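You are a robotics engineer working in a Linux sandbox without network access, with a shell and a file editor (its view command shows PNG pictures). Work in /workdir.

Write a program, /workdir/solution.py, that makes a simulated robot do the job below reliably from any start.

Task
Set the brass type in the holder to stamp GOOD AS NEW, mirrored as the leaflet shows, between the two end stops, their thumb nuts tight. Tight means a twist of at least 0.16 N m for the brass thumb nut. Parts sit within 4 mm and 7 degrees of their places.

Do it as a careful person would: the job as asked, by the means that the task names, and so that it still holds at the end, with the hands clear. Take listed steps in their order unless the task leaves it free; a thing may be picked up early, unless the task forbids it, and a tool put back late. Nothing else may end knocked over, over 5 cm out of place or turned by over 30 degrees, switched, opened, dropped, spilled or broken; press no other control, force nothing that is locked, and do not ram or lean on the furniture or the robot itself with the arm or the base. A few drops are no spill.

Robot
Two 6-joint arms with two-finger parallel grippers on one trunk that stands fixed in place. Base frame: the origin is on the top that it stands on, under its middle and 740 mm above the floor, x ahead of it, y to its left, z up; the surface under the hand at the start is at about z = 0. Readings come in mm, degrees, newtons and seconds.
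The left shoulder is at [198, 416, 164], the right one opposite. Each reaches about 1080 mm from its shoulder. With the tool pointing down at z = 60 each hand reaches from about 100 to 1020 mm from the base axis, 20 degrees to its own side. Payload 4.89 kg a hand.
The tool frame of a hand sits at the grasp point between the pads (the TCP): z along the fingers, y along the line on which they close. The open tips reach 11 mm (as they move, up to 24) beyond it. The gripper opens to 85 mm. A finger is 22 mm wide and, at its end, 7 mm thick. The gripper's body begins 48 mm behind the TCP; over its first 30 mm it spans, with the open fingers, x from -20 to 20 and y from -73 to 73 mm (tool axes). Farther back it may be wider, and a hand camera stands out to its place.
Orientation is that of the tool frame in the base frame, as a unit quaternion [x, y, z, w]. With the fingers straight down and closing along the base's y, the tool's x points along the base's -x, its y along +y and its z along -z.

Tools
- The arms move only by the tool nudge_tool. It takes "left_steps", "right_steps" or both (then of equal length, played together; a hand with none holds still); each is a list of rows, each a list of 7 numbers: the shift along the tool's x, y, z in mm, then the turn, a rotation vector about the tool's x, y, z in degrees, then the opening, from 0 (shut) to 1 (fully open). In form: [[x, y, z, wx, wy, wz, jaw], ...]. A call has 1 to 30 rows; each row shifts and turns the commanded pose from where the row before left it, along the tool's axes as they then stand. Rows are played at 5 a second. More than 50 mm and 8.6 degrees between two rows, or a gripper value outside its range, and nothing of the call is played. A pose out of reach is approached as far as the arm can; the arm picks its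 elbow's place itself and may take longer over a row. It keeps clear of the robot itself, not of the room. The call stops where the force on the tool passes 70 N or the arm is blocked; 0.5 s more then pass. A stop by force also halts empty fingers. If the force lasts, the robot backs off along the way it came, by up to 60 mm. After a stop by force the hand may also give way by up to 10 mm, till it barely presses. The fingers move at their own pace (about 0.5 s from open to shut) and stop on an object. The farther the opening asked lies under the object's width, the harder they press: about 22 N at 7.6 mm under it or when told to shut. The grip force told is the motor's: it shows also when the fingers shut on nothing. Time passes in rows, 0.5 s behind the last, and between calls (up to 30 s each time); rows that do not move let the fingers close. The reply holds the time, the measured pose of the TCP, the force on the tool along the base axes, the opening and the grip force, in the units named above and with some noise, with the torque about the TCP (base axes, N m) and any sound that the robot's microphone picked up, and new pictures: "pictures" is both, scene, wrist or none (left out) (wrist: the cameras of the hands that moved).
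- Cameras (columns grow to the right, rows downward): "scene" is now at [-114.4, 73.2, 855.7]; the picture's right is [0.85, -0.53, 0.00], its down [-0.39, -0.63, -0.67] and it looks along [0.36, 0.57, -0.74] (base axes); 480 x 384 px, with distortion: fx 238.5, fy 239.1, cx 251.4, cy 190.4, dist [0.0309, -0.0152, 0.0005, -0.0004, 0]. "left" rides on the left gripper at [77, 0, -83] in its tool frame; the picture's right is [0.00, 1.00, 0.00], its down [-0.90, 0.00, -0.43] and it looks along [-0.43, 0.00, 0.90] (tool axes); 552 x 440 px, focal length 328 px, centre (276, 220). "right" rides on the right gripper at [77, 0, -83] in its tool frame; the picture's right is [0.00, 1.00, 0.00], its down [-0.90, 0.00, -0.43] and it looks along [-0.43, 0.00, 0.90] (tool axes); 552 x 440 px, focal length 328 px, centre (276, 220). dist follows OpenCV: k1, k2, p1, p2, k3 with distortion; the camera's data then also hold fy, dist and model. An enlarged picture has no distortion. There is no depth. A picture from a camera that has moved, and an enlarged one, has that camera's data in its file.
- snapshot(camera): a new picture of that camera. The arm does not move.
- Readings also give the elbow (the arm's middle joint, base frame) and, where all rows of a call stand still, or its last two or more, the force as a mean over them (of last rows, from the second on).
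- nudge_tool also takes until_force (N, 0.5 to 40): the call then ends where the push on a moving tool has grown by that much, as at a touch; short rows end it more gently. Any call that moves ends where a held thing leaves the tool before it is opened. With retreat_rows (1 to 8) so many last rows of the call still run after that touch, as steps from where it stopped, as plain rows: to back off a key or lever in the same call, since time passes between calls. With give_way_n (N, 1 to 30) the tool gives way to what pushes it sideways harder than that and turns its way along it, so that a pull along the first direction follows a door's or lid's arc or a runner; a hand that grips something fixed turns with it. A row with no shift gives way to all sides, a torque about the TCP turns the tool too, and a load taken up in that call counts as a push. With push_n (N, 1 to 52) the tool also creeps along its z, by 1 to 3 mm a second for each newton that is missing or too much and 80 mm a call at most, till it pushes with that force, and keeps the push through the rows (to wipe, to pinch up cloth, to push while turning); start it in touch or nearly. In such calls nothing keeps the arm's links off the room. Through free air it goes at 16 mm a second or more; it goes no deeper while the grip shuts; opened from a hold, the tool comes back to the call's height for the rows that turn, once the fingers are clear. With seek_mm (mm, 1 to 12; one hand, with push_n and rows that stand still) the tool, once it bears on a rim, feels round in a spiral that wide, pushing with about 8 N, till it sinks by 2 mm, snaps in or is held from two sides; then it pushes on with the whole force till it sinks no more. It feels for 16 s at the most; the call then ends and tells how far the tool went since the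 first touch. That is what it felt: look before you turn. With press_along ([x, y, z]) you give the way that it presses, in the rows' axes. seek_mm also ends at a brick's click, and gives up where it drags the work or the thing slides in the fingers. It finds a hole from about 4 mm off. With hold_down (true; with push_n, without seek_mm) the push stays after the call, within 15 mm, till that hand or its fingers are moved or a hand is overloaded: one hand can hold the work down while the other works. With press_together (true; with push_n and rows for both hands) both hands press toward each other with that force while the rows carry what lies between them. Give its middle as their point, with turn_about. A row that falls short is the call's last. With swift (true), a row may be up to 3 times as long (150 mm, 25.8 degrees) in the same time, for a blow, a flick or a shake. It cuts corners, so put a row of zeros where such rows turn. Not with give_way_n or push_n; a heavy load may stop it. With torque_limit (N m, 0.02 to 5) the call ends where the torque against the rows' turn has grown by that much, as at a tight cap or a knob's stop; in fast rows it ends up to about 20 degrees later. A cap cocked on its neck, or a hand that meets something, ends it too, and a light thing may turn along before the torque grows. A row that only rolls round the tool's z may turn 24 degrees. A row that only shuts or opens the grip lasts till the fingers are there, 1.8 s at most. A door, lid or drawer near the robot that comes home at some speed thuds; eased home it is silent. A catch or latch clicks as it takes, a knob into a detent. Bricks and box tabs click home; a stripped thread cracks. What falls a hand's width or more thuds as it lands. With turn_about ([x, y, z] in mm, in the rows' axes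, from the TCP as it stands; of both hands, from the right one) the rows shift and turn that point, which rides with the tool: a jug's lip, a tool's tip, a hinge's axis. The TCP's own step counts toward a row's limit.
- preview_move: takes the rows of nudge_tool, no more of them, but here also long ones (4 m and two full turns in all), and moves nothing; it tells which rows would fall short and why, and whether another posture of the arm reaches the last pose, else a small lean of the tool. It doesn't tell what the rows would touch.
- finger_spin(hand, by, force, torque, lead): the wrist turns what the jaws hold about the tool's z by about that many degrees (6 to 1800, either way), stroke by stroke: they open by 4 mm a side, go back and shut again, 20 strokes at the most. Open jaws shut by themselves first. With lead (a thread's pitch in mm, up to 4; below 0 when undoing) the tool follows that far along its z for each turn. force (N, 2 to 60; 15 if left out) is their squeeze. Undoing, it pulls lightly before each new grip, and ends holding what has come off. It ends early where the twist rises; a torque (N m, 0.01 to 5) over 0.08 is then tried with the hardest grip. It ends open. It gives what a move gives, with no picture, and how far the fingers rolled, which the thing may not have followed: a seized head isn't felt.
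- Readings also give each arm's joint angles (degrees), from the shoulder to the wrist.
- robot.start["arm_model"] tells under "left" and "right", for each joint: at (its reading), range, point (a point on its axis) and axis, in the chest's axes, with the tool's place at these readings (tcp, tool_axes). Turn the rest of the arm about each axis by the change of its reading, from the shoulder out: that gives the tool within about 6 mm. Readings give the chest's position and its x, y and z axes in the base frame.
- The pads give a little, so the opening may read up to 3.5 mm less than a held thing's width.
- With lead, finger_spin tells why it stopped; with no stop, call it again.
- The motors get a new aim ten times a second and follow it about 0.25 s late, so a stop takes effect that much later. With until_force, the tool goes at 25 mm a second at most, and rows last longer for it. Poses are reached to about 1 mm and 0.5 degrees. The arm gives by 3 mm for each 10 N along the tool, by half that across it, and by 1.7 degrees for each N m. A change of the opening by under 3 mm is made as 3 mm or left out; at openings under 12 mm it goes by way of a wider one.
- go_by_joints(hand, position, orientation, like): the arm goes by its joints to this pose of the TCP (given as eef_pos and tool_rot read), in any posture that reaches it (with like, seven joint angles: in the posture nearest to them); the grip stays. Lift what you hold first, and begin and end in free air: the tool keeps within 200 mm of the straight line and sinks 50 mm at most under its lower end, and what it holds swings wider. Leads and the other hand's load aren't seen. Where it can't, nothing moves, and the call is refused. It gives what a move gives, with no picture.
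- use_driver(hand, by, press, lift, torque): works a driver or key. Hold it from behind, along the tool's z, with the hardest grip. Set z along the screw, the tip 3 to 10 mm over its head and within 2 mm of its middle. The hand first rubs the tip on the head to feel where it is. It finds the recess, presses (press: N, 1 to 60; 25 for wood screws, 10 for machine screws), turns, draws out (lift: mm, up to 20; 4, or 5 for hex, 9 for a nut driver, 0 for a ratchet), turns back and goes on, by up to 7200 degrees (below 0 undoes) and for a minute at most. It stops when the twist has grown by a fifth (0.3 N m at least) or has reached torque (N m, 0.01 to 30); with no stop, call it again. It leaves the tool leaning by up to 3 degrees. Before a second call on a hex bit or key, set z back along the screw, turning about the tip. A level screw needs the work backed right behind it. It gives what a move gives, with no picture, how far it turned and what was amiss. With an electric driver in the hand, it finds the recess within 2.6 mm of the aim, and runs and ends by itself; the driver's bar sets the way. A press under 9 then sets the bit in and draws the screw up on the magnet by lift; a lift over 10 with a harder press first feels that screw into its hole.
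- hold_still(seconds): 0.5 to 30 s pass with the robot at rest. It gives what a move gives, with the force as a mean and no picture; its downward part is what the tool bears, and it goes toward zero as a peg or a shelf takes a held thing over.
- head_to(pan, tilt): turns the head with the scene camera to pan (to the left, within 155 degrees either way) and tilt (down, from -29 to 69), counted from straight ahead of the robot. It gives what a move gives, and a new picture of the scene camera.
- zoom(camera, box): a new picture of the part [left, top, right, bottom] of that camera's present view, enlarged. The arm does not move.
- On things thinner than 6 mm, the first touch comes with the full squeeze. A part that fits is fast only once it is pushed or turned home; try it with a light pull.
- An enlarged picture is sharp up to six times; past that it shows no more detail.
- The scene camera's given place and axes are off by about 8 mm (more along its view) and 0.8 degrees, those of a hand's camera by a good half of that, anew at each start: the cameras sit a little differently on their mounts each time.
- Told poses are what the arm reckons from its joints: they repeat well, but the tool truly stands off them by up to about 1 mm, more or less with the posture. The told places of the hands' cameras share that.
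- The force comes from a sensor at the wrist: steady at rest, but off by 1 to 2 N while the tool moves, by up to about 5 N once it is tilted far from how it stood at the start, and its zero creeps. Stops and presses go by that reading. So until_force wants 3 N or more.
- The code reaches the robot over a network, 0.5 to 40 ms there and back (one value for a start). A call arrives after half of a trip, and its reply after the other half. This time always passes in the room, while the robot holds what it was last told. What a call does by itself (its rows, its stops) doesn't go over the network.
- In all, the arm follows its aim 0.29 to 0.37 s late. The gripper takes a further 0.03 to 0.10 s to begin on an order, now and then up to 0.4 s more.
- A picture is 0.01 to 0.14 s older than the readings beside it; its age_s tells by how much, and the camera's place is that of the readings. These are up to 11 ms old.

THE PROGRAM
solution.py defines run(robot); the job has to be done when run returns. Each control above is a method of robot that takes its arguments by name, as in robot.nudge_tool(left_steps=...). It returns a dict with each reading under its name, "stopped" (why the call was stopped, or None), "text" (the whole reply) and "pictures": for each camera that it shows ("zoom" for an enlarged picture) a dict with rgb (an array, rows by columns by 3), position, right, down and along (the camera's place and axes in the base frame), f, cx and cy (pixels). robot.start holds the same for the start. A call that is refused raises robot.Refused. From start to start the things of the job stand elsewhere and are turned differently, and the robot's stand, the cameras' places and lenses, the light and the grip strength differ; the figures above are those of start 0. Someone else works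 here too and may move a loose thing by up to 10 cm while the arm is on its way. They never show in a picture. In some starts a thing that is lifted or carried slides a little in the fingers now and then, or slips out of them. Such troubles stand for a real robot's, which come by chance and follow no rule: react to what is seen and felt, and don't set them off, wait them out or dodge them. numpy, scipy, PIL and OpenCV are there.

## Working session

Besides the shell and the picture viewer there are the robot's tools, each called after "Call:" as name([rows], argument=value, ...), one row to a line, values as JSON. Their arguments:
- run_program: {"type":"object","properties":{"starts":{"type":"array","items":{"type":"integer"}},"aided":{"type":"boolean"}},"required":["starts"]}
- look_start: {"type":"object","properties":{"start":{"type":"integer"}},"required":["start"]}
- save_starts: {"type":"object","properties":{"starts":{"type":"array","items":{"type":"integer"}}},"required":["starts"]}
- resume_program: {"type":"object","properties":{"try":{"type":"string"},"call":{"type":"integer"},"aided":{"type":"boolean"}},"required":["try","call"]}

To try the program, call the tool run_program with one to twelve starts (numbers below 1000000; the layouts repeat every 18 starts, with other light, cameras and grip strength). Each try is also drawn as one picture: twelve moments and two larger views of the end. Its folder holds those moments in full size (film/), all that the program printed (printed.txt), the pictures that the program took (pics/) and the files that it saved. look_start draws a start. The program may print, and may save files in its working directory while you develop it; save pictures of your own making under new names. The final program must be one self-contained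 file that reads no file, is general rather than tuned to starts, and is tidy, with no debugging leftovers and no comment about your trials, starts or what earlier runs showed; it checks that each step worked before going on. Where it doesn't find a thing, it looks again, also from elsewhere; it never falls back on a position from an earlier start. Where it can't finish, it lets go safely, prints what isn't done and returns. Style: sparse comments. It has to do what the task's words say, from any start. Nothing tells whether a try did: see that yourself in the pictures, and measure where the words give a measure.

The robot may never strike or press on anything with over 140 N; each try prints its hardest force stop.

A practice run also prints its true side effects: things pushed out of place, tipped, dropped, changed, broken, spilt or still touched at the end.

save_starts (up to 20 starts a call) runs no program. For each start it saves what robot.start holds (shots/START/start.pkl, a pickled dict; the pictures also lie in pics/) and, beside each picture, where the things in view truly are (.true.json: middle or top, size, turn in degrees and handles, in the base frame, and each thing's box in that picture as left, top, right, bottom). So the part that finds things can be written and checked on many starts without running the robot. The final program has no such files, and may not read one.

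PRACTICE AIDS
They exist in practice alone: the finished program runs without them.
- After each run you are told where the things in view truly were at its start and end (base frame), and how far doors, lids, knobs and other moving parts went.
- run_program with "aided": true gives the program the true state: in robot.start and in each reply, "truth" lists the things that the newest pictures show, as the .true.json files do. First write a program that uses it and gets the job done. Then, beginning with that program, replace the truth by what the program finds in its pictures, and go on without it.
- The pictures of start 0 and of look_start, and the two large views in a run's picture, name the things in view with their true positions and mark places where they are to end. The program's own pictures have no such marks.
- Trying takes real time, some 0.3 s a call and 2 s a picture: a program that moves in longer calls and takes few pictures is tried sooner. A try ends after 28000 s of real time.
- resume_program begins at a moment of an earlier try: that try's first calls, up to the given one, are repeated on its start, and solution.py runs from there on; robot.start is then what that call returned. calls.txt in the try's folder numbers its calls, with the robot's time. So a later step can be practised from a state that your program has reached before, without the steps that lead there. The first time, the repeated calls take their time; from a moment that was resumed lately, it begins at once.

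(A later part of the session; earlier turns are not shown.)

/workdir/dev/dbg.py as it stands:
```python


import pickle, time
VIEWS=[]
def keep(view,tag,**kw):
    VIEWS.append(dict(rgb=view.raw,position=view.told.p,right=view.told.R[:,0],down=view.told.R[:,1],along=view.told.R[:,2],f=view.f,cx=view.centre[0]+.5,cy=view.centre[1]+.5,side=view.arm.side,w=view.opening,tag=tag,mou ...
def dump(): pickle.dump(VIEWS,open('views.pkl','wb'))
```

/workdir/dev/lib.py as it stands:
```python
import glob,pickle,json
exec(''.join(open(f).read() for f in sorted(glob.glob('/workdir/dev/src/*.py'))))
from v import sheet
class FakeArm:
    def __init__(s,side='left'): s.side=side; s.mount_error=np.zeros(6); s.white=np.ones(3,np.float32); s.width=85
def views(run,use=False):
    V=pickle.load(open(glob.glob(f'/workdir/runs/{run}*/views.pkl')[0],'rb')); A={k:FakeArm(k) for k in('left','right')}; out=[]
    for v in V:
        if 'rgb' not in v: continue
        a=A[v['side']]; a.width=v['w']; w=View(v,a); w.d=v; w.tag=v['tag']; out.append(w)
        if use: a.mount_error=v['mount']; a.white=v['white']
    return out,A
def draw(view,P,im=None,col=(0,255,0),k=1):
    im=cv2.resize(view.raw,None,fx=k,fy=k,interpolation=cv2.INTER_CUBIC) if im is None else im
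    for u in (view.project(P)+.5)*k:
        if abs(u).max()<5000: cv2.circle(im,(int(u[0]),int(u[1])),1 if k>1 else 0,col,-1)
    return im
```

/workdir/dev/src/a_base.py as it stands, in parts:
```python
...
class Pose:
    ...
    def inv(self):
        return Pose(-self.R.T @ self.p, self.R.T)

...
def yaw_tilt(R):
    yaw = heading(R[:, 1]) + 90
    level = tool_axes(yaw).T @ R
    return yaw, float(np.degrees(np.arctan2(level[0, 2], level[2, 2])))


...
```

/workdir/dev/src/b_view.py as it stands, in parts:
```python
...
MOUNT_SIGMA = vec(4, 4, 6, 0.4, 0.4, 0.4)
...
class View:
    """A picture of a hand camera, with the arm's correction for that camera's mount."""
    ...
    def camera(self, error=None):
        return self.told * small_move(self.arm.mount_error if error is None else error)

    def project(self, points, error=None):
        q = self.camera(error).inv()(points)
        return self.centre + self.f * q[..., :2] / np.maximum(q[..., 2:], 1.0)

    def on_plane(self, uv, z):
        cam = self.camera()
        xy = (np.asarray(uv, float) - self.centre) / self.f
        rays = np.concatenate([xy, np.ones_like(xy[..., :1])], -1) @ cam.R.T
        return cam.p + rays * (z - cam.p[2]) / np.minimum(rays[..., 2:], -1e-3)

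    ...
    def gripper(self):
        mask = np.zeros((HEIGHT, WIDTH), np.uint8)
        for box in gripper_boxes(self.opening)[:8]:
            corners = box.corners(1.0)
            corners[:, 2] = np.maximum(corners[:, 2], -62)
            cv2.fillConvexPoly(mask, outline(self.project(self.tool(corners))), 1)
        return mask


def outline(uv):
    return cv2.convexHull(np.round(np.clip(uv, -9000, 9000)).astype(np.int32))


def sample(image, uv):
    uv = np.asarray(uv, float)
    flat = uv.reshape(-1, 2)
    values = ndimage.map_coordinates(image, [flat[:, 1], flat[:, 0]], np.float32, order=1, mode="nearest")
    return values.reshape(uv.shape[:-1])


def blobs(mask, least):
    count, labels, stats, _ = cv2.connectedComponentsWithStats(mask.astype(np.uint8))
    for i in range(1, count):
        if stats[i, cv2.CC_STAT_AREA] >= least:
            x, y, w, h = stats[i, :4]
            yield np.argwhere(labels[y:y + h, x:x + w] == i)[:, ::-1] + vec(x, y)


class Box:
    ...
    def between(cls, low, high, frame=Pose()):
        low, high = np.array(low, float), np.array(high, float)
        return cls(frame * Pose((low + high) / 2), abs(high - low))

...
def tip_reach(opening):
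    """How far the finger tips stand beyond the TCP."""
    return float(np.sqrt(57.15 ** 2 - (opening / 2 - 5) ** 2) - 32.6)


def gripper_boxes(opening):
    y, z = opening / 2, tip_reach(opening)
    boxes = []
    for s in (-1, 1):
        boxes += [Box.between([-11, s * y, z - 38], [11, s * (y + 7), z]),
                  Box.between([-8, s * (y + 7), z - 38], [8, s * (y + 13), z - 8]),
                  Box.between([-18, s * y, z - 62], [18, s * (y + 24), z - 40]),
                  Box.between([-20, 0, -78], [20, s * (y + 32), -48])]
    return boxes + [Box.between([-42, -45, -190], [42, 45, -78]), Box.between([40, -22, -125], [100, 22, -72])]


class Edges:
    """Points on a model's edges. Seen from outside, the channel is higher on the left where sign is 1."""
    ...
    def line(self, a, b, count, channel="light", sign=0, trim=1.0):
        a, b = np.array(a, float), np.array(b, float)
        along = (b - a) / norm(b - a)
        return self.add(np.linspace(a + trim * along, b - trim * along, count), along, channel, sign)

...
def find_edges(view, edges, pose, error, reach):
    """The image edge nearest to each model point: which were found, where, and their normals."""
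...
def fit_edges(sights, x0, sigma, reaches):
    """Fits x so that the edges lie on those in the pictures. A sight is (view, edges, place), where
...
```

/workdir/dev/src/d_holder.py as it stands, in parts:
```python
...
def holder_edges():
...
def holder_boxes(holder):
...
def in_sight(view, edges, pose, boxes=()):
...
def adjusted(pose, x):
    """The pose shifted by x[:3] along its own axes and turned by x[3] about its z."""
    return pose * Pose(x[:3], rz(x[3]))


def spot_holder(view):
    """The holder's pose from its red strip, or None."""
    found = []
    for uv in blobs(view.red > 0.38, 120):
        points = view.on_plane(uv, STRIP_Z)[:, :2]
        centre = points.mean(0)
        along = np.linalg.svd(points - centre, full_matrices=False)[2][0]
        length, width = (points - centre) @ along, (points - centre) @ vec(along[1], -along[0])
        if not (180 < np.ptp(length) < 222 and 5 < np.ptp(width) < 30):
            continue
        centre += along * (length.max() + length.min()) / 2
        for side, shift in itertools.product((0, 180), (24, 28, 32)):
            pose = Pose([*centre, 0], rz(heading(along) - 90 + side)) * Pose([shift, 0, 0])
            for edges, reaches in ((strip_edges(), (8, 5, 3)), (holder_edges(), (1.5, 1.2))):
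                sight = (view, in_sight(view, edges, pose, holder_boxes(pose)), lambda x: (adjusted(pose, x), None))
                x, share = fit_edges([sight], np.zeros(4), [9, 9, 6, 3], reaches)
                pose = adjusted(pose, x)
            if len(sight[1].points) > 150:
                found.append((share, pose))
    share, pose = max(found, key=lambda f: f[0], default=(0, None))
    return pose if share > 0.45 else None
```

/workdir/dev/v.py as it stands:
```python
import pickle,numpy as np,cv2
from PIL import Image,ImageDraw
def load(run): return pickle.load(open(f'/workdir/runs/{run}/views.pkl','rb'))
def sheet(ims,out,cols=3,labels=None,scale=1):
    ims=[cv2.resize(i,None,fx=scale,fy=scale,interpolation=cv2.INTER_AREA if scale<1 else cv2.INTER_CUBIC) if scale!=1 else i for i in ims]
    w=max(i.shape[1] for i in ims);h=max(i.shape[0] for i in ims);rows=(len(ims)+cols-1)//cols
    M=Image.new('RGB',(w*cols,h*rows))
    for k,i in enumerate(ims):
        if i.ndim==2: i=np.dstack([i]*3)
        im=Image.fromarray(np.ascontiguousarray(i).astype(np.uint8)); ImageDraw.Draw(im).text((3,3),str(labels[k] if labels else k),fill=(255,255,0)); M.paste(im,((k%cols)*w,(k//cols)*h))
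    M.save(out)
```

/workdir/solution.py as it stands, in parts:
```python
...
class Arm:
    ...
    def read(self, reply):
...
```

```bash
cd /workdir/dev; python3 - <<'E'
from lib import *
class A(FakeArm): pass
V=pickle.load(open('../runs/006_start5/views.pkl','rb')); a=FakeArm(); V=[View(v,a) for v in V]
for i in (36,37,38,39):
    v=V[i]
    for uv in blobs(v.red>.38,120):
        P=v.on_plane(uv,8.4)[:,:2]; c=P.mean(0); al=np.linalg.svd(P-c,full_matrices=False)[2][0]
        print(i,len(uv),c.round(),np.ptp((P-c)@al).round(),np.ptp((P-c)@[al[1],-al[0]]).round(),np.median(sample(v.red,uv)).round(2))
    H=Pose([308.7,100.7,0]); e=in_sight(v,holder_edges(),H,holder_boxes(H)); print(len(e.points),v.gripper.mean())
sheet([draw(V[36],H(e.points)),np.clip(V[36].red*400,0,255),V[36].gripper*100+V[36].raw[...,1]*.6],'m1.png',3)
E
```

```text
36 1562 [279. 127.] 171.0 9.0 0.44
36 158 [279.  14.] 24.0 6.0 0.39
350 0.1701663372859025
37 755 [282. 171.] 84.0 8.0 0.41
37 128 [282.  15.] 25.0 7.0 0.4
354 0.1701663372859025
38 635 [284. 176.] 67.0 7.0 0.41
38 135 [586. -64.] 69.0 3.0 0.45
300 0.1701663372859025
39 1249 [277. 126.] 154.0 9.0 0.43
354 0.1701663372859025
```

View /workdir/dev/m1.png

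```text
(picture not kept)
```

```bash
cd /workdir/dev; python3 - <<'E'
import re
s=open('src/d_holder.py').read()
s=s.replace('''    for uv in blobs(view.red > 0.38, 120):
''','''    for uv in itertools.chain(*(blobs(view.red > level, 120) for level in (0.2, 0.32))):
''').replace("180 < np.ptp(length) < 222","180 < np.ptp(length) < 235")
open('src/d_holder.py','w').write(s)
s=open('src/b_view.py').read()
s=s.replace('''        for box in gripper_boxes(self.opening)[:8]:
            corners = box.corners(1.0)
            corners[:, 2] = np.maximum(corners[:, 2], -62)
            cv2.fillConvexPoly(mask, outline(self.project(self.tool(corners))), 1)
''','''        for box in finger_boxes(self.opening):
            cv2.fillConvexPoly(mask, outline(self.project(self.tool(box.corners(1.0)))), 1)
''')
s=s.replace('''def gripper_boxes(opening):
    y, z = opening / 2, tip_reach(opening)
    boxes = []
    for s in (-1, 1):
        boxes += [Box.between([-11, s * y, z - 38], [11, s * (y + 7), z]),
                  Box.between([-8, s * (y + 7), z - 38], [8, s * (y + 13), z - 8]),
                  Box.between([-18, s * y, z - 62], [18, s * (y + 24), z - 40]),
                  Box.between([-20, 0, -78], [20, s * (y + 32), -48])]
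    return boxes + [Box.between([-42, -45, -190], [42, 45, -78]), Box.between([40, -22, -125], [100, 22, -72])]
''','''def finger_boxes(opening):
    y, z = opening / 2, tip_reach(opening)
    boxes = []
    for s in (-1, 1):
        boxes += [Box.between([-11, s * y, z - 38], [11, s * (y + 7), z]),
                  Box.between([-8, s * (y + 7), z - 38], [8, s * (y + 13), z - 8]),
                  Box.between([-18, s * y, z - 66], [18, s * (y + 30), z - 40])]
    return boxes


def gripper_boxes(opening):
    return finger_boxes(opening) + [Box.between([-20, -73, -78], [20, 73, -48]),
                                    Box.between([-42, -45, -190], [42, 45, -78]),
                                    Box.between([40, -22, -125], [100, 22, -72])]
''')
open('src/b_view.py','w').write(s)
E
python3 - <<'E'
from lib import *
import time
V=pickle.load(open('../runs/006_start5/views.pkl','rb')); a=FakeArm(); V=[View(v,a) for v in V]
for i in (36,37,38,39):
    t=time.time(); H=spot_holder(V[i]); print(None if H is None else (H.p.round(1),round(H.yaw,2)),time.time()-t)
E
cat src/*.py dbg.py x1.py > ../solution.py
```

```text
(array([304.8, 104.2,   8.5]), -0.08) 0.3159022331237793
(array([308.4, 105.3,   8.7]), -0.13) 0.22170376777648926
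(array([311.9, 104.6,   9.2]), -0.04) 0.22620606422424316
(array([303.8, 101.1,   8.2]), -0.04) 0.21798014640808105
```

Call:
run_program(starts=[5,2,8], aided=true)

```text
start 5: the program ran to its end; ended at 229 s after 203 calls; force stops 0; side effects: none; picture: runs/008_start5/film.png
truly, at the start (base frame, mm): letter g type middle [324.0, 355.0, 20.0], turned -92.0 degrees; letter o type middle [281.0, -210.0, 20.0], turned -88.0 degrees; letter o type middle [374.0, 392.0, 20.0], turned -88.0 degrees; letter d type middle [333.0, -153.0, 20.0], turned -88.0 degrees; blank type space middle [124.0, 250.0, 10.0], turned -112.0 degrees; letter a type middle [257.0, 397.0, 20.0], turned 107.0 degrees; letter s type middle [389.0, -205.0, 20.0], turned -88.0 degrees; blank type space middle [148.0, -160.0, 10.0], turned 100.0 degrees; letter n type middle [268.0, 334.0, 20.0], turned -88.0 degrees; letter e type middle [335.0, -207.0, 20.0], turned -88.0 degrees; letter w type middle [320.0, 390.0, 20.0], turned -88.0 degrees; black end stop middle [432.0, 1.0, 6.0], turned -120.0 degrees; black end stop middle [450.0, 200.0, 6.0], turned 105.0 degrees; brass thumb nut middle [433.0, 73.0, 6.0], turned -87.0 degrees; brass thumb nut middle [396.0, 183.0, 6.0], turned -50.0 degrees; leaflet middle [596.0, 126.0, 133.0], turned -88.0 degrees
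truly, at the end (base frame, mm): letter g type middle [324.0, 355.0, 20.0], turned -92.0 degrees; letter o type middle [281.0, -210.0, 20.0], turned -88.0 degrees; letter o type middle [374.0, 392.0, 20.0], turned -88.0 degrees; letter d type middle [333.0, -153.0, 20.0], turned -88.0 degrees; blank type space middle [124.0, 250.0, 10.0], turned -112.0 degrees; letter a type middle [257.0, 397.0, 20.0], turned 107.0 degrees; letter s type middle [389.0, -205.0, 20.0], turned -88.0 degrees; blank type space middle [148.0, -160.0, 10.0], turned 100.0 degrees; letter n type middle [268.0, 334.0, 20.0], turned -88.0 degrees; letter e type middle [335.0, -207.0, 20.0], turned -88.0 degrees; letter w type middle [320.0, 390.0, 20.0], turned -88.0 degrees; black end stop middle [432.0, 1.0, 6.0], turned -120.0 degrees; black end stop middle [450.0, 200.0, 6.0], turned 105.0 degrees; brass thumb nut middle [433.0, 73.0, 6.0], turned -87.0 degrees; brass thumb nut middle [396.0, 183.0, 6.0], turned -50.0 degrees; letter m type middle [279.0, -156.0, 20.0], turned -88.0 degrees
holder [304.81761614 104.62826731   8.10101283] -0.06210500275417985
left touch stopped in row 17 (left hand): the force on the tool changed by as much as was asked; the commanded pose now lies on the row's line, as far along as the tool got [234.4 104.7  24.1] [ 0.3 -0.1  0.6] 19.9
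[234.4 104.7  24.2] [-0.2 -0.1  0.3]
[234.4 104.6  25.2] [0.1 0.1 0.2]
[234.3 104.7  25.1] [0.3 0.2 0.2]
[234.5 104.7  26.2] [ 0.3  0.3 -0.1]
right touch stopped in row 16 (right hand): the force on the tool changed by as much as was asked; the commanded pose now lies on the row's line, as far along as the tool got [235.1 104.9  24. ] [0.2 0.  1.6] 19.9
[235.1 104.9  24. ] [0.1 0.  1.5]
[235.  104.8  25. ] [ 0.3 -0.1  1. ]
[235.  104.8  25. ] [ 0.2 -0.2  1. ]
[235.  105.   26.1] [ 0.1 -0.8 -0.1]
e: [-0.32, -0.32, 0.61]
right_ft_torque: [0.02, -0.02, -0.02]
right_grip_width: 85.2
right_finger_force: 0.1
right_joint angles: [57.4, 15.5, 0.0, 109.0, 124.4, 89.7, -33.0]
right_elbow: [115.0, -321.0, 574.2]
right joints allow a turn about the tool's z of: [200.0, -140.0]
chest position: [0.1, 0.1, 164.2]
chest axes: [[1.0, 0.0, 0.0], [0.0, 1.0, 0.0], [0.0, 0.0, 1.0]]
head pan, tilt: [8.8, 64.8]

start 2: the program ran to its end; ended at 220 s after 200 calls; force stops 0; side effects: none; picture: runs/008_start2/film.png
truly, at the start (base frame, mm): letter g type middle [275.0, 330.0, 20.0], turned -87.0 degrees; letter o type middle [187.0, -163.0, 20.0], turned -36.0 degrees; letter o type middle [326.0, 387.0, 20.0], turned -87.0 degrees; letter d type middle [249.0, -105.0, 20.0], turned -99.0 degrees; blank type space middle [410.0, 131.0, 10.0], turned 6.0 degrees; letter a type middle [218.0, 381.0, 20.0], turned -87.0 degrees; letter s type middle [295.0, -167.0, 20.0], turned -99.0 degrees; blank type space middle [396.0, 43.0, 10.0], turned -168.0 degrees; letter n type middle [221.0, 327.0, 20.0], turned -87.0 degrees; letter e type middle [241.0, -158.0, 20.0], turned -99.0 degrees; letter w type middle [272.0, 384.0, 20.0], turned -87.0 degrees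; black end stop middle [358.0, -17.0, 6.0], turned 18.0 degrees; black end stop middle [397.0, 227.0, 6.0], turned 66.0 degrees; brass thumb nut middle [346.0, 58.0, 6.0], turned 28.0 degrees; brass thumb nut middle [332.0, 152.0, 6.0], turned -83.0 degrees; leaflet middle [583.0, 100.0, 133.0], turned -90.0 degrees
truly, at the end (base frame, mm): letter g type middle [275.0, 330.0, 20.0], turned -87.0 degrees; letter o type middle [187.0, -163.0, 20.0], turned -36.0 degrees; letter o type middle [326.0, 387.0, 20.0], turned -87.0 degrees; letter d type middle [249.0, -105.0, 20.0], turned -99.0 degrees; blank type space middle [410.0, 131.0, 10.0], turned 6.0 degrees; letter a type middle [218.0, 381.0, 20.0], turned -87.0 degrees; letter s type middle [295.0, -167.0, 20.0], turned -99.0 degrees; blank type space middle [396.0, 43.0, 10.0], turned -168.0 degrees; letter n type middle [221.0, 327.0, 20.0], turned -87.0 degrees; letter e type middle [241.0, -158.0, 20.0], turned -99.0 degrees; letter w type middle [272.0, 384.0, 20.0], turned -87.0 degrees; black end stop middle [358.0, -17.0, 6.0], turned 18.0 degrees; black end stop middle [397.0, 227.0, 6.0], turned 66.0 degrees; brass thumb nut middle [346.0, 58.0, 6.0], turned 28.0 degrees; brass thumb nut middle [332.0, 152.0, 6.0], turned -83.0 degrees; type board middle [272.0, -136.0, 6.0], turned -99.0 degrees
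holder [251.54801987  98.98462917  -0.64800648] 0.17643026575876775
the left arm finds no way to [245. 106. 187.]
left touch stopped in row 19 (left hand): the force on the tool changed by as much as was asked; the commanded pose now lies on the row's line, as far along as the tool got [182.4  98.1  23.8] [0.2 0.  1. ] 20.1
[182.4  98.2  23.8] [ 0.2 -0.2  0.8]
[182.3  98.2  24.3] [0.3 0.1 0.4]
[182.1  98.4  24.8] [0.1 0.3 0.3]
[182.4  98.   26.2] [ 0.   0.7 -0.4]
the right arm finds no way to [252. 176. 102.]
right touch stopped in row 16 (right hand): the force on the tool changed by as much as was asked; the commanded pose now lies on the row's line, as far along as the tool got [182.   98.6  24.1] [-0.4  0.5  1.3] 20.1
[182.   98.6  24.1] [-0.4  0.3  1.3]
[181.8  98.4  25.4] [-0.7  0.3  0.5]
[181.8  98.4  25.4] [-0.7  0.4  0.6]
[181.8  98.4  26. ] [-0.2  0.1  0.2]
: [0.04, 0.04, -0.16]
right_ft_torque: [-0.04, -0.01, 0.01]
right_grip_width: 85.1
right_finger_force: 0.0
right_joint angles: [62.2, 12.9, 0.0, 112.3, 125.4, 90.0, -27.7]
right_elbow: [98.1, -333.0, 578.0]
right joints allow a turn about the tool's z of: [200.0, -140.0]
chest position: [-0.0, -0.1, 163.9]
chest axes: [[1.0, 0.0, 0.0], [0.0, 1.0, 0.0], [0.0, 0.0, 1.0]]
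head pan, tilt: [11.9, 64.7]

start 8: the program ran to its end; ended at 226 s after 203 calls; force stops 0; side effects: none; picture: runs/008_start8/film.png
truly, at the start (base frame, mm): letter g type middle [315.0, 336.0, 20.0], turned -93.0 degrees; letter o type middle [235.0, -172.0, 20.0], turned -100.0 degrees; letter o type middle [372.0, 386.0, 20.0], turned -93.0 degrees; letter d type middle [297.0, -129.0, 20.0], turned -100.0 degrees; blank type space middle [119.0, 250.0, 10.0], turned -124.0 degrees; letter a type middle [264.0, 393.0, 20.0], turned -93.0 degrees; letter s type middle [341.0, -191.0, 20.0], turned -100.0 degrees; blank type space middle [330.0, 98.0, 10.0], turned -71.0 degrees; letter n type middle [261.0, 339.0, 20.0], turned -93.0 degrees; letter e type middle [288.0, -182.0, 20.0], turned -100.0 degrees; letter w type middle [305.0, 403.0, 20.0], turned 138.0 degrees; black end stop middle [427.0, -2.0, 6.0], turned -112.0 degrees; black end stop middle [419.0, 176.0, 6.0], turned 100.0 degrees; brass thumb nut middle [356.0, 180.0, 6.0], turned -10.0 degrees; brass thumb nut middle [406.0, 119.0, 6.0], turned -77.0 degrees; leaflet middle [585.0, 139.0, 133.0], turned -90.0 degrees
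truly, at the end (base frame, mm): letter g type middle [315.0, 336.0, 20.0], turned -93.0 degrees; letter o type middle [235.0, -172.0, 20.0], turned -100.0 degrees; letter o type middle [372.0, 386.0, 20.0], turned -93.0 degrees; letter d type middle [297.0, -129.0, 20.0], turned -100.0 degrees; blank type space middle [119.0, 250.0, 10.0], turned -124.0 degrees; letter a type middle [264.0, 393.0, 20.0], turned -93.0 degrees; letter s type middle [341.0, -191.0, 20.0], turned -100.0 degrees; blank type space middle [330.0, 98.0, 10.0], turned -71.0 degrees; letter n type middle [261.0, 339.0, 20.0], turned -93.0 degrees; letter e type middle [288.0, -182.0, 20.0], turned -100.0 degrees; letter w type middle [305.0, 403.0, 20.0], turned 138.0 degrees; black end stop middle [427.0, -2.0, 6.0], turned -112.0 degrees; black end stop middle [419.0, 176.0, 6.0], turned 100.0 degrees; brass thumb nut middle [356.0, 180.0, 6.0], turned -10.0 degrees; brass thumb nut middle [406.0, 119.0, 6.0], turned -77.0 degrees; type board middle [319.0, -160.0, 6.0], turned -100.0 degrees
holder [259.37624813  99.06283644   7.34858567] 0.12868466581633697
the left arm finds no way to [253. 106. 195.]
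left touch stopped in row 17 (left hand): the force on the tool changed by as much as was asked; the commanded pose now lies on the row's line, as far along as the tool got [189.2  98.1  24. ] [-0.6  0.5  1.3] 20.0
[189.2  98.1  24. ] [-0.8  0.4  1.1]
[189.4  98.2  25.1] [-0.3  0.4  0.7]
[189.3  98.2  25.1] [-0.5  0.2  0.5]
[189.3  98.2  26. ] [ 0.   0.3 -0.2]
right touch stopped in row 16 (right hand): the force on the tool changed by as much as was asked; the commanded pose now lies on the row's line, as far along as the tool got [189.6  99.2  23.8] [0.7 1.1 0.3] 20.0
[189.6  99.2  23.8] [ 0.   1.2 -0.1]
[189.7  99.   24.6] [ 0.4  0.4 -0.3]
[189.7  98.9  24.5] [0.1 0.5 0.1]
[189.7  99.   25.5] [0.9 0.3 0. ]
e: [0.97, 0.74, -0.18]
right_ft_torque: [-0.12, 0.11, 0.01]
right_grip_width: 84.8
right_finger_force: 0.1
right_joint angles: [61.5, 13.2, 0.0, 111.9, 125.1, 90.2, -28.7]
right_elbow: [99.9, -330.9, 577.9]
right joints allow a turn about the tool's z of: [200.0, -140.0]
chest position: [-0.1, -0.1, 164.0]
chest axes: [[1.0, 0.0, 0.0], [0.0, 1.0, 0.0], [0.0, 0.0, 1.0]]
head pan, tilt: [23.9, 56.1]
```

```bash
cd /workdir/dev; cat > cal.py <<'E'
from lib import *
def holder_cal(V,arm,verbose=True):
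    V=[v for v in V if v.arm is arm and v.tag=='cal']
    arm.mount_error=np.zeros(6)
    Hs=[spot_holder(v) for v in V]
    pairs=[(v,h) for v,h in zip(V,Hs) if h is not None]
    from scipy.optimize import least_squares
    H0=Pose([*np.mean([h.p for _,h in pairs],0)[:2],0],pairs[0][1].R); K=np.array([[0,-130,20],[0,130,20],[-30,0,10.]])
    def res(x): return np.r_[np.concatenate([(v.project(adjusted(H0,x[6:])(K),x[:6])-v.project(h(K),np.zeros(6))).ravel() for v,h in pairs]),x[:6]/MOUNT_SIGMA,x[8]]
    x=least_squares(res,np.zeros(10)).x; H=adjusted(H0,x[6:]); arm.mount_error=x[:6].copy(); e0=x[:6].copy()
    S=[(v,in_sight(v,holder_edges(),H,holder_boxes(H)),lambda x:(adjusted(H,x[6:]),e0+x[:6])) for v in V]
    x,share=fit_edges(S,np.zeros(10),np.r_[MOUNT_SIGMA,3,3,3,1],(2,1.5,1,1,.7))
    arm.mount_error=e0+x[:6]; H=adjusted(H,x[6:])
    if verbose: print(arm.side,len(pairs),len(V),arm.mount_error.round(2),H.p.round(2),round(H.yaw,2),round(share,2))
    return H
if __name__=='__main__':
    out=[];L=[]
    for r in ('008_start5','008_start2','008_start8'):
        V,A=views(r)
        for s in A: holder_cal(V,A[s])
        pickle.dump({s:A[s].mount_error for s in A},open(f'cal_{r}.pkl','wb'))
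        F=[v for v in V if v.tag.startswith('fing') and v.arm.side=='left']
        for v in (F[1],F[3]) : out.append(draw(v,v.tool(np.vstack([b.corners() for b in finger_boxes(v.opening)[::3]])),k=1.01))
        L+=[(v.raw[60:380,116:436],v.d['t']['name'][7]+str(v.d['t']['yaw'])) for v in V if v.tag=='letter']
    sheet(out,'m1.png',3,scale=.9); sheet([l[0] for l in L],'m2.png',9,[l[1] for l in L],scale=.6)
E
python3 cal.py
```

```text
left 9 11 [-3.17 -2.09 10.15 -0.21 -0.07 -0.04] [308.57 100.66  -1.58] -0.05 0.7
right 8 11 [ 2.91 -0.24 12.28 -0.44 -0.19 -0.37] [308.35  98.34   0.58] -0.0 0.68
left 6 10 [-1.21  7.    3.22  0.21  0.31  0.27] [257.76 100.23  -0.75] -0.0 0.7
right 8 10 [-0.81 -2.96 -5.4  -0.21 -0.22 -0.31] [260.44  99.97   0.53] -0.02 0.56
left 8 10 [-0.13 -2.97  6.7   0.13 -0.04  0.12] [258.75  99.42  -1.3 ] 0.0 0.72
right 9 11 [-0.55 -1.35 -7.65  0.03 -0.58  0.1 ] [260.41 100.3    0.3 ] -0.16 0.63
```

View /workdir/dev/m1.png

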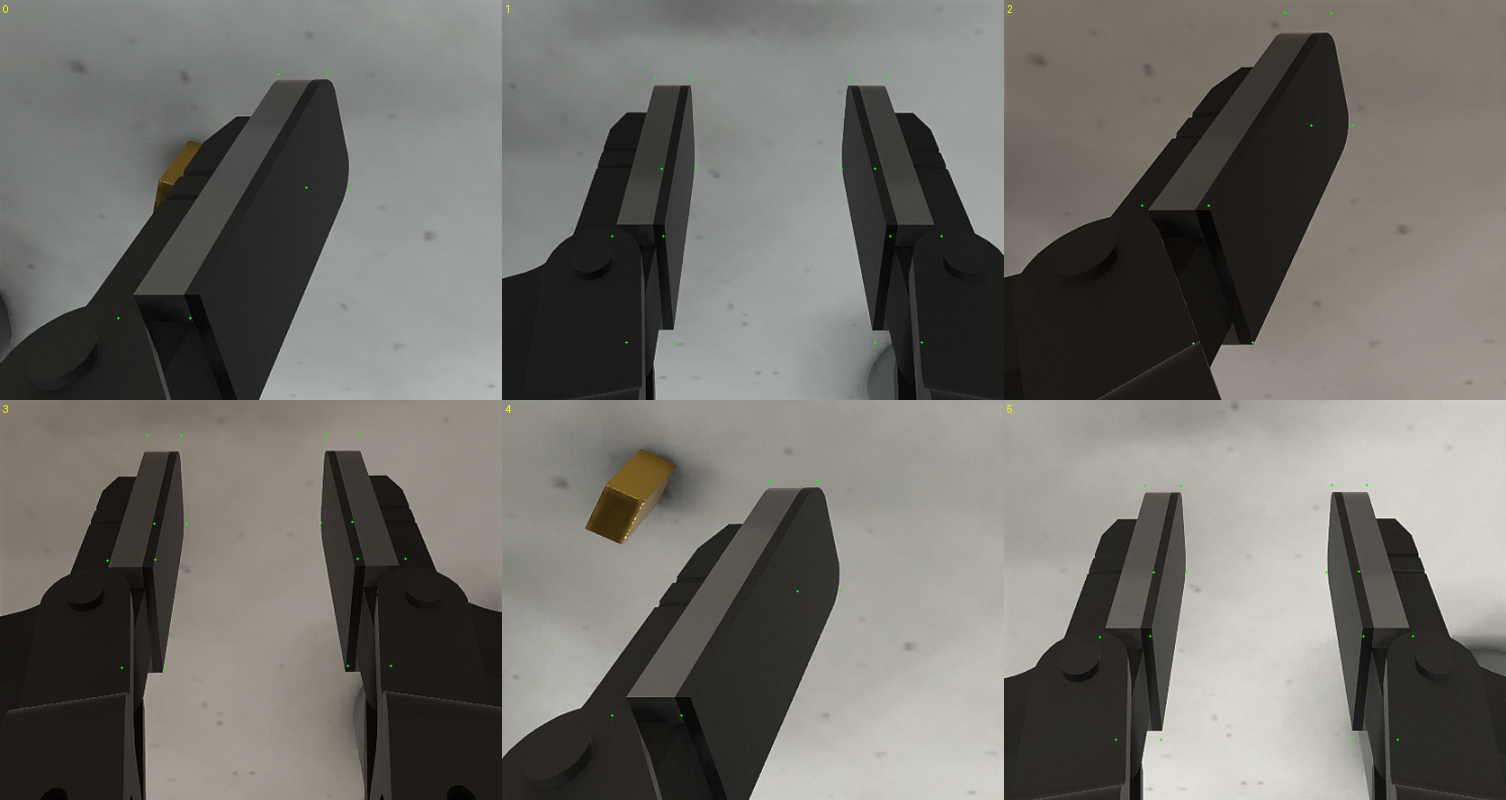

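View /workdir/dev/m2.png

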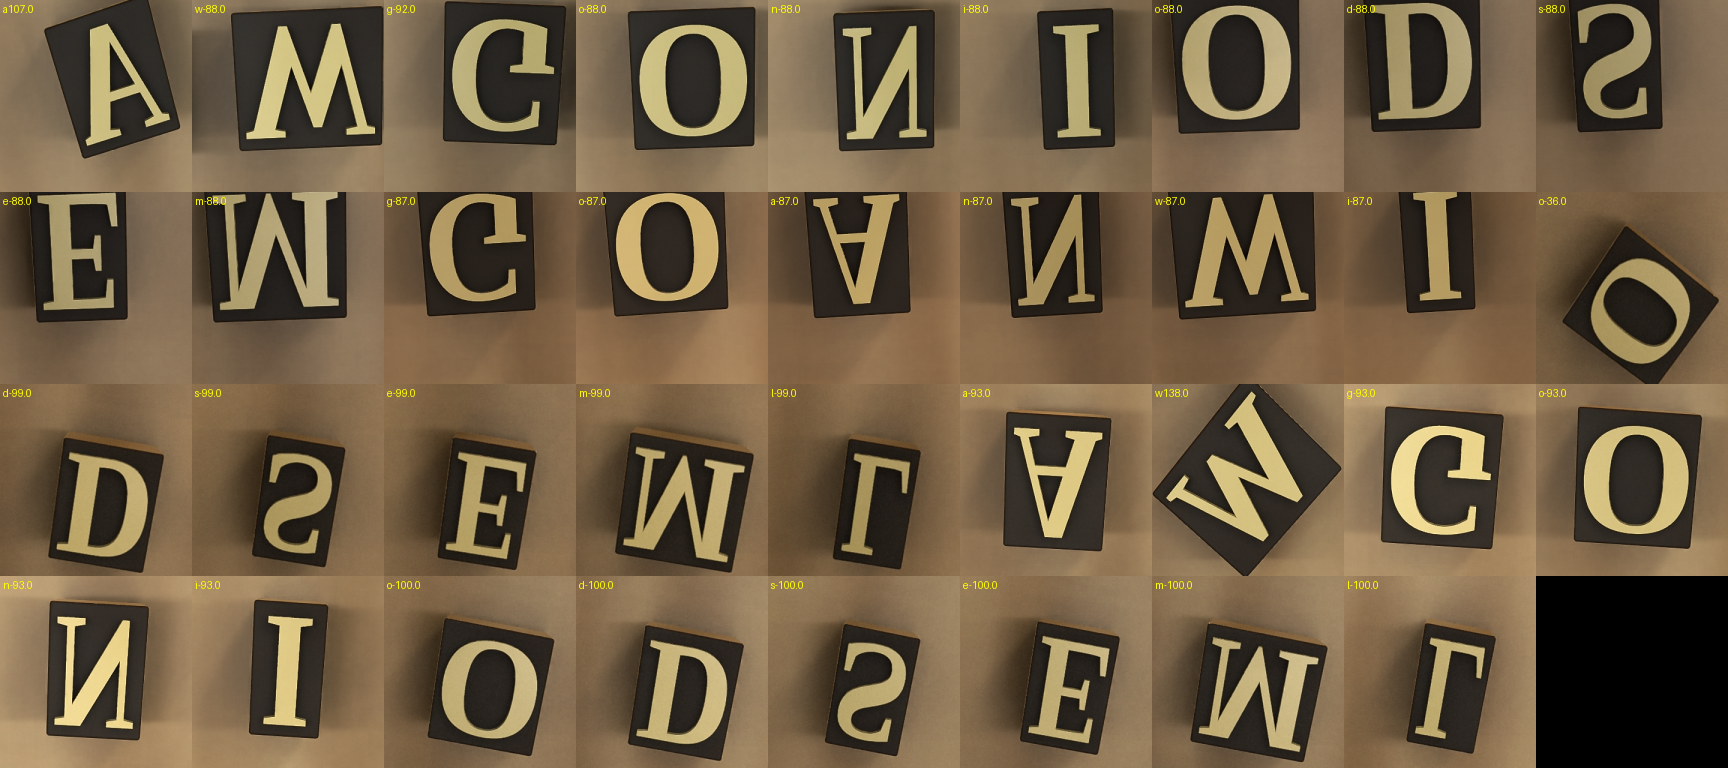

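```bash
cd /workdir/dev; cat > fing.py <<'E'
from lib import *
from scipy.optimize import least_squares
def fedges(w,g):
    t,rub,top,tip,xw,dy,nose,dz85=g
    z=tip_reach(w)+(dz85 if w>60 else 0); y=w/2+dy; E=Edges()
    for s in (-1,1):
        E.line([xw,s*(y+t),z-top],[xw,s*(y+t),z-3],14,'light',0)
        E.line([xw,s*(y+rub),z-top],[xw,s*(y+rub),z-3],14,'light',0)
        E.line([xw,s*(y+rub),z-top],[xw,s*(y+t),z-top],6,'light',0,.7)
        E.line([-xw,s*y,z-top],[-xw,s*y,z-4],14,'light',0)
        E.line([-7,s*y,z+tip],[7,s*y,z+tip],8,'light',0)
        E.line([xw-1,s*(y+.5),z-nose],[xw-1,s*(y+t),z-nose],6,'light',0)
        E.line([-xw,s*y,z-top],[-xw,s*(y+2),z-top],3,'light',0,.5)
    return E
D=[]
for r in ('008_start5','008_start2','008_start8'):
    V,A=views(r); C=pickle.load(open(f'cal_{r}.pkl','rb'))
    for s in A:
        F=[v for v in V if v.tag in('fing','fing30') and v.arm.side==s][1:]
        D.append((F,C[s],V,A[s]))
g=np.array([6.5,1.5,37.5,0,11,0,1,0]); X=np.array([d[1] for d in D])
for reach in (2.5,2,1.5,1,.7,.5,.4):
    hits=[[find_edges(v,fedges(v.opening,g),v.tool,X[k],reach) for v in d[0]] for k,d in enumerate(D)]
    def res(x):
        g=x[:8]; X=x[8:].reshape(-1,6); out=[]
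        for k,d in enumerate(D):
            for v,(f,uv,n,sc) in zip(d[0],hits[k]):
                out.append(((v.project(v.tool(fedges(v.opening,g).points[f]),X[k])-uv[f])*n[f]).sum(1)/sc/.1)
            out.append((X[k]-d[1])/[.5,1,2,.15,.15,.15])
        return np.concatenate(out+[[g[3]*100]])
    s=least_squares(res,np.r_[g,X.ravel()],loss='cauchy',f_scale=reach*3,max_nfev=10); g=s.x[:8]; X=s.x[8:].reshape(-1,6)
    print(g.round(2),np.median(abs(s.fun))*.1)
for k,d in enumerate(D):
    a=d[3]; print(a.side,X[k].round(2),'diff',(X[k]-d[1]).round(2))
    a.mount_error=X[k]
    for v in d[2]:
        if v.arm is a and v.tag=='cal' :
            h=spot_holder(v)
            if h is not None: print('    ',h.p.round(1),round(h.yaw,2),np.round(yaw_tilt(v.tool.R)))
sheet([draw(v,v.tool(fedges(v.opening,g).points),k=1.01) for v in D[1][0]],'m1.png',3)
E
python3 fing.py
```

```text
[ 6.59  1.5  37.43  0.   10.97  0.09  2.1   0.56] 0.03969881132452398
[ 6.61  1.53 37.45  0.   10.95  0.08  2.05  0.54] 0.0346516606077199
[ 6.61  1.54 37.44  0.   10.95  0.08  2.02  0.54] 0.03526497293848605
[ 6.61  1.54 37.44  0.   10.94  0.08  2.    0.54] 0.03522085489749687
[ 6.62  1.55 37.43  0.   10.94  0.08  1.99  0.55] 0.034377143579012066
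[ 6.62  1.55 37.42  0.   10.94  0.07  1.99  0.55] 0.033099592269089165
[ 6.62  1.55 37.42  0.   10.93  0.07  1.99  0.55] 0.03167273991017788
left [-2.93 -1.14  9.16 -0.09 -0.13 -0.05] diff [ 0.24  0.95 -0.99  0.12 -0.06 -0.01]
     [ 3.085e+02  1.009e+02 -3.000e-01] -0.04 [180.  -0.]
     [308.4 101.2  -0.5] -0.11 [90.  0.]
     [309.1 100.4  -0.4] -0.06 [135.  30.]
     [308.  100.5   0.5] 0.01 [225. -15.]
     [309.   96.3   7.4] 0.01 [-90.   0.]
     [ 3.089e+02  1.004e+02 -1.000e-01] -0.08 [-45.   0.]
     [309.1 100.6  -0.6] -0.05 [180.  30.]
     [ 3.085e+02  1.004e+02 -1.000e-01] -0.03 [270.  30.]
     [ 3.086e+02  1.008e+02 -2.000e-01] -0.05 [90. 30.]
right [ 2.68  0.5  11.35 -0.28 -0.11 -0.34] diff [-0.23  0.75 -0.93  0.16  0.08  0.03]
     [307.4  98.4   2.5] -0.01 [180.   0.]
     [308.5  98.6   1.6] -0.03 [90.  0.]
     [308.5  98.2   1.3] -0.01 [135.  30.]
     [307.5  98.1   2.1] 0.11 [225. -15.]
     [308.5  98.1   1.9] -0.04 [-45.   0.]
     [308.5  98.2   1.3] -0.01 [180.  30.]
     [308.9  97.3   8.5] -0.0 [270.  30.]
     [308.4  98.3   1.6] -0.05 [90. 30.]
left [-0.55  5.85  3.18  0.36  0.15  0.25] diff [ 0.65 -1.15 -0.04  0.15 -0.17 -0.02]
     [255.9 100.2  -1.6] -0.06 [180.  -0.]
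     [256.7 101.2   0.3] -0.04 [135.  30.]
     [256.8  99.2  -1.5] -0.03 [225. -15.]
     [256.   99.9  -0.6] 0.01 [180.  30.]
     [258.2  96.7   6.3] 0.01 [270.  30.]
right [-0.65 -2.48 -6.68 -0.17 -0.28 -0.28] diff [ 0.16  0.48 -1.28  0.04 -0.06  0.04]
     [259.6 100.    2.8] -0.04 [180.   0.]
     [260.2 100.    2.9] -0.1 [90. -0.]
     [260.8  99.8   2.8] -0.07 [135.  30.]
     [259.4  99.6   3.5] -0.03 [225. -15.]
     [260.5  99.6   2.1] -0.07 [270.  -0.]
     [260.8  99.5   3. ] -0.12 [-45.  -0.]
     [260.7 100.    1.2] -0.09 [180.  30.]
     [260.5 100.    1.9] -0.08 [90. 30.]
left [-0.24 -2.27  6.2   0.21 -0.02  0.11] diff [-0.11  0.69 -0.5   0.08  0.02 -0.01]
     [258.7  99.2  -0. ] 0.01 [180.  -0.]
     [258.8  99.9  -0.6] -0.02 [90.  0.]
     [259.   99.2  -0.6] 0.03 [135.  30.]
     [258.4  99.3   0.3] 0.02 [225. -15.]
     [258.8  99.   -0.3] 0.02 [-90.  -0.]
     [259.2  99.   -0.7] 0.03 [180.  30.]
     [ 2.588e+02  9.900e+01 -2.000e-01] 0.01 [270.  30.]
     [258.6  99.3  -0.4] 0.04 [90. 30.]
right [-0.79 -0.43 -8.56  0.17 -0.52  0.06] diff [-0.24  0.91 -0.91  0.14  0.06 -0.04]
     [260.3 100.4   2.3] -0.15 [90.  0.]
     [260.8 100.    2. ] -0.08 [135.  30.]
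     [259.3  99.9   3. ] -0.04 [225. -15.]
     [260.3 100.    1.4] -0.11 [270.  -0.]
     [260.7 100.1   2.9] -0.11 [-45.  -0.]
     [260.6 100.    0.8] -0.09 [180.  30.]
     [260.7 100.3   1.4] -0.07 [270.  30.]
     [260.4 100.2   1.2] -0.1 [90. 30.]
```

View /workdir/dev/m1.png

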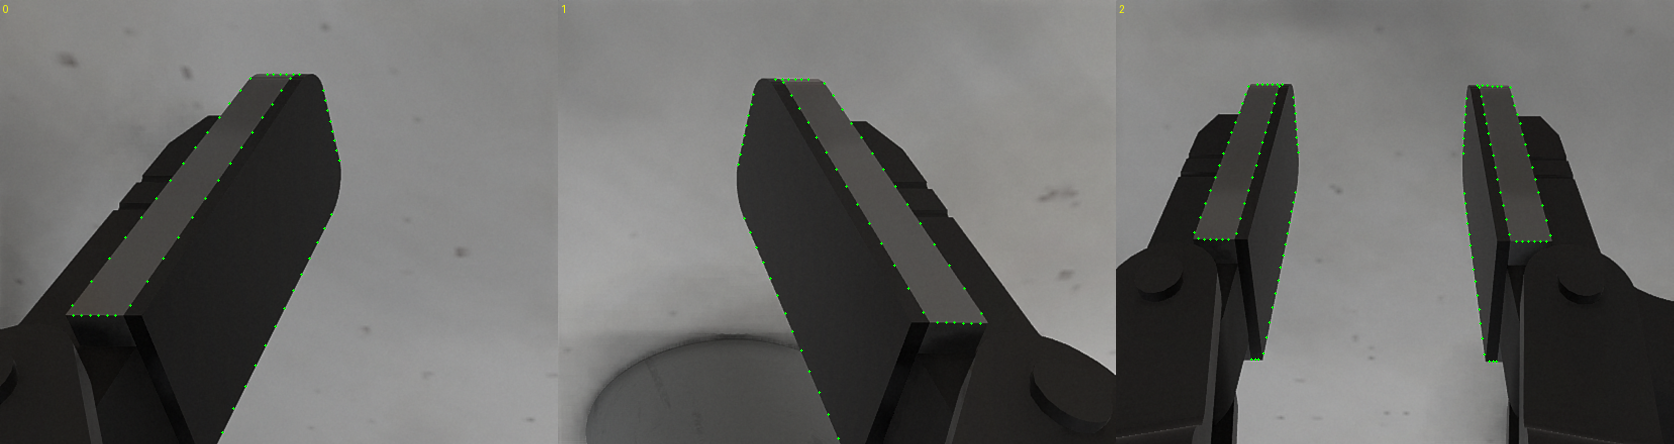

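```bash
cd /workdir/dev; cat > fing2.py <<'E'
from lib import *
from scipy.optimize import least_squares
src=open('fing.py').read(); exec(src[src.index('def fedges'):src.index('D=[]')])
g=[6.62,1.55,37.42,0,10.95,.07,2,.55]
def project(self, points, error=None):
    e=self.arm.mount_error if error is None else error
    q = self.camera(error).inv()(points)
    return self.centre + self.f*(1+(e[6]/100 if len(e)>6 else 0)) * q[..., :2] / np.maximum(q[..., 2:], 1.0)
View.project=project
for r in ('008_start5','008_start2','008_start8'):
    V,A=views(r); C=pickle.load(open(f'cal_{r}.pkl','rb'))
    for s in A:
        a=A[s]; a.mount_error=np.r_[C[s],0]
        F=[v for v in V if v.tag in('fing','fing30') and v.arm.side==s][1:]; K=[v for v in V if v.tag=='cal' and v.arm is a]
        H=spot_holder(K[0]); e0=a.mount_error.copy()
        SF=[(v,fedges(v.opening,g),lambda x,v=v:(v.tool,e0+x[:7])) for v in F]
        SH=[(v,in_sight(v,holder_edges(),H,holder_boxes(H)),lambda x:(adjusted(H,x[7:]),e0+x[:7])) for v in K]
        for name,S,fs in (('fing',SF,1e-3),('hold+f',SH,2),('both',SF*3+SH,1e-3),('both+f',SF*3+SH,2)):
            x,sh=fit_edges(S,np.zeros(11),np.r_[MOUNT_SIGMA,fs,3,3,3,1],(2,1.5,1,1,.7,.5))
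            print(r[4:],s,K[0].f,name,(e0+x[:7]).round(2),adjusted(H,x[7:]).p.round(2),round(sh,2))
        a.mount_error=e0+x[:7]; H=adjusted(H,x[7:]); out=[]
        for v in K:
            x,sh=fit_edges([(v,in_sight(v,holder_edges(),H,holder_boxes(H)),lambda x:(adjusted(H,x),None))],np.zeros(4),[3,3,3,1],(1.5,1,.7,.5)); out.append(x[:3].round(1).tolist())
        print('    ',out)
E
python3 fing2.py
```

```text
start5 left 327.5 fing [-2.91 -1.19  9.16 -0.12 -0.13 -0.04 -0.  ] [308.54 100.9   -1.16] 0.64
start5 left 327.5 hold+f [-3.19 -2.05  9.73 -0.2  -0.06 -0.04  0.22] [308.57 100.64  -1.61] 0.7
start5 left 327.5 both [-2.88 -1.11  9.12 -0.06 -0.16 -0.05  0.  ] [308.62 100.59  -0.86] 0.62
start5 left 327.5 both+f [-2.88 -1.01  8.41  0.03 -0.15 -0.05  0.75] [308.64 100.6   -1.37] 0.66
     [[-0.1, 0.5, -0.2], [-0.3, 0.7, -0.5], [0.1, -0.1, 0.1], [-0.6, -0.2, 1.3], [-0.1, -0.8, 0.3], [0.3, -0.3, 0.1], [-0.0, -0.1, -0.3], [-0.0, -0.5, 0.8], [-0.0, 0.6, 0.7], [0.1, 0.1, 0.1], [0.1, -0.0, -0.0]]
start5 right 327.5 fing [ 2.68  0.45 11.35 -0.31 -0.12 -0.34 -0.  ] [307.85  98.19   1.67] 0.64
start5 right 327.5 hold+f [ 3.03 -0.12 10.1  -0.4  -0.22 -0.37  1.1 ] [308.35  98.39   0.49] 0.7
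start5 right 327.5 both [ 2.7   0.46 11.39 -0.3  -0.13 -0.35  0.  ] [308.4   98.24   0.99] 0.64
start5 right 327.5 both+f [ 2.75  0.48 10.88 -0.27 -0.15 -0.34  0.55] [308.39  98.32   0.69] 0.66
     [[-0.8, 0.0, 1.6], [-0.0, 0.1, 0.1], [-0.0, -0.1, -0.4], [-0.7, 0.0, 1.2], [0.1, -1.4, 1.3], [-0.0, -0.1, 0.7], [-0.1, -0.2, -0.2], [0.1, 0.3, -0.1], [-0.0, 0.1, 0.3], [0.0, 0.1, 0.1], [-0.1, -0.0, 0.2]]
start2 left 327.5 fing [-0.57  5.8   3.18  0.34  0.15  0.25  0.  ] [257.64 100.42  -0.62] 0.67
start2 left 327.5 hold+f [-1.21  7.51  0.87  0.33  0.31  0.27  1.09] [257.76  99.99  -0.79] 0.71
start2 left 327.5 both [-1.1   4.98  3.52 -0.21  0.33 -0.   -0.  ] [257.65 100.44  -0.46] 0.64
start2 left 327.5 both+f [-1.08  4.93  3.8  -0.23  0.32 -0.   -0.25] [257.65 100.37  -0.39] 0.63
     [[-0.1, -0.1, 0.7], [-0.1, -0.0, 0.0], [0.1, -0.5, -0.1], [-0.0, -0.0, 0.1], [0.1, 0.3, 0.1], [-0.2, -0.2, -0.5], [0.1, -0.8, -1.1], [0.2, 0.2, -0.5], [-0.8, -0.4, -1.8], [0.1, -0.8, -1.5]]
start2 right 327.5 fing [-0.67 -2.49 -6.7  -0.17 -0.27 -0.28  0.  ] [259.84 100.18   1.57] 0.67
start2 right 327.5 hold+f [-0.82 -3.   -8.47 -0.22 -0.21 -0.32  1.35] [260.41  99.92   0.38] 0.57
start2 right 327.5 both [-0.72 -2.47 -6.65 -0.16 -0.26 -0.31  0.  ] [260.46  99.87   1.02] 0.57
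start2 right 327.5 both+f [-0.74 -2.39 -7.48 -0.1  -0.24 -0.31  0.76] [260.49  99.97   0.69] 0.57
     [[-0.4, 0.2, 0.2], [-0.2, 0.1, 0.1], [0.1, 0.1, -0.2], [-0.2, 0.0, 0.4], [-0.1, -0.2, 0.1], [-0.0, 0.0, -0.0], [-0.0, 0.2, -0.5], [0.0, 0.3, 0.5], [0.2, -0.4, -0.1], [-0.1, -0.0, 0.1]]
start8 left 327.5 fing [-0.23 -2.31  6.19  0.19 -0.02  0.11 -0.  ] [258.61  99.26  -0.53] 0.65
start8 left 327.5 hold+f [-0.11 -2.91  6.45  0.15 -0.04  0.13  0.14] [258.75  99.41  -1.33] 0.71
start8 left 327.5 both [-0.21 -2.19  6.15  0.28 -0.03  0.12  0.  ] [258.77  99.34  -0.85] 0.68
start8 left 327.5 both+f [-0.2  -2.15  5.83  0.31 -0.03  0.14  0.33] [258.77  99.39  -1.01] 0.68
     [[-0.3, -0.2, 0.5], [0.0, 0.7, -0.1], [0.1, 0.0, 0.2], [-0.3, -0.2, 0.7], [-0.0, -0.7, 0.0], [0.1, -0.4, 0.1], [0.0, -0.6, 0.4], [-0.1, 0.3, 0.4], [0.3, 0.1, -0.3], [-0.0, -0.0, -0.0]]
start8 right 327.5 fing [-0.73 -0.47 -8.61  0.16 -0.54  0.07  0.  ] [260.28  99.89   1.08] 0.67
start8 right 327.5 hold+f [-0.4  -1.02 -9.72  0.1  -0.62  0.1   0.86] [260.42 100.27   0.28] 0.63
start8 right 327.5 both [-0.71 -0.4  -8.6   0.2  -0.54  0.1   0.  ] [260.47 100.22   0.79] 0.61
start8 right 327.5 both+f [-0.63 -0.37 -9.34  0.23 -0.56  0.1   0.63] [260.44 100.24   0.32] 0.63
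     [[-0.1, -0.3, 0.2], [-0.1, 0.1, 1.0], [0.0, -0.0, -0.4], [-0.9, -0.3, 2.0], [-0.1, -0.3, 0.3], [0.0, -0.3, 0.5], [-0.1, -0.4, -0.5], [0.3, -0.1, 0.6], [-0.0, 0.3, 0.4], [0.2, 0.2, -0.2], [0.1, 0.0, 0.5]]
```

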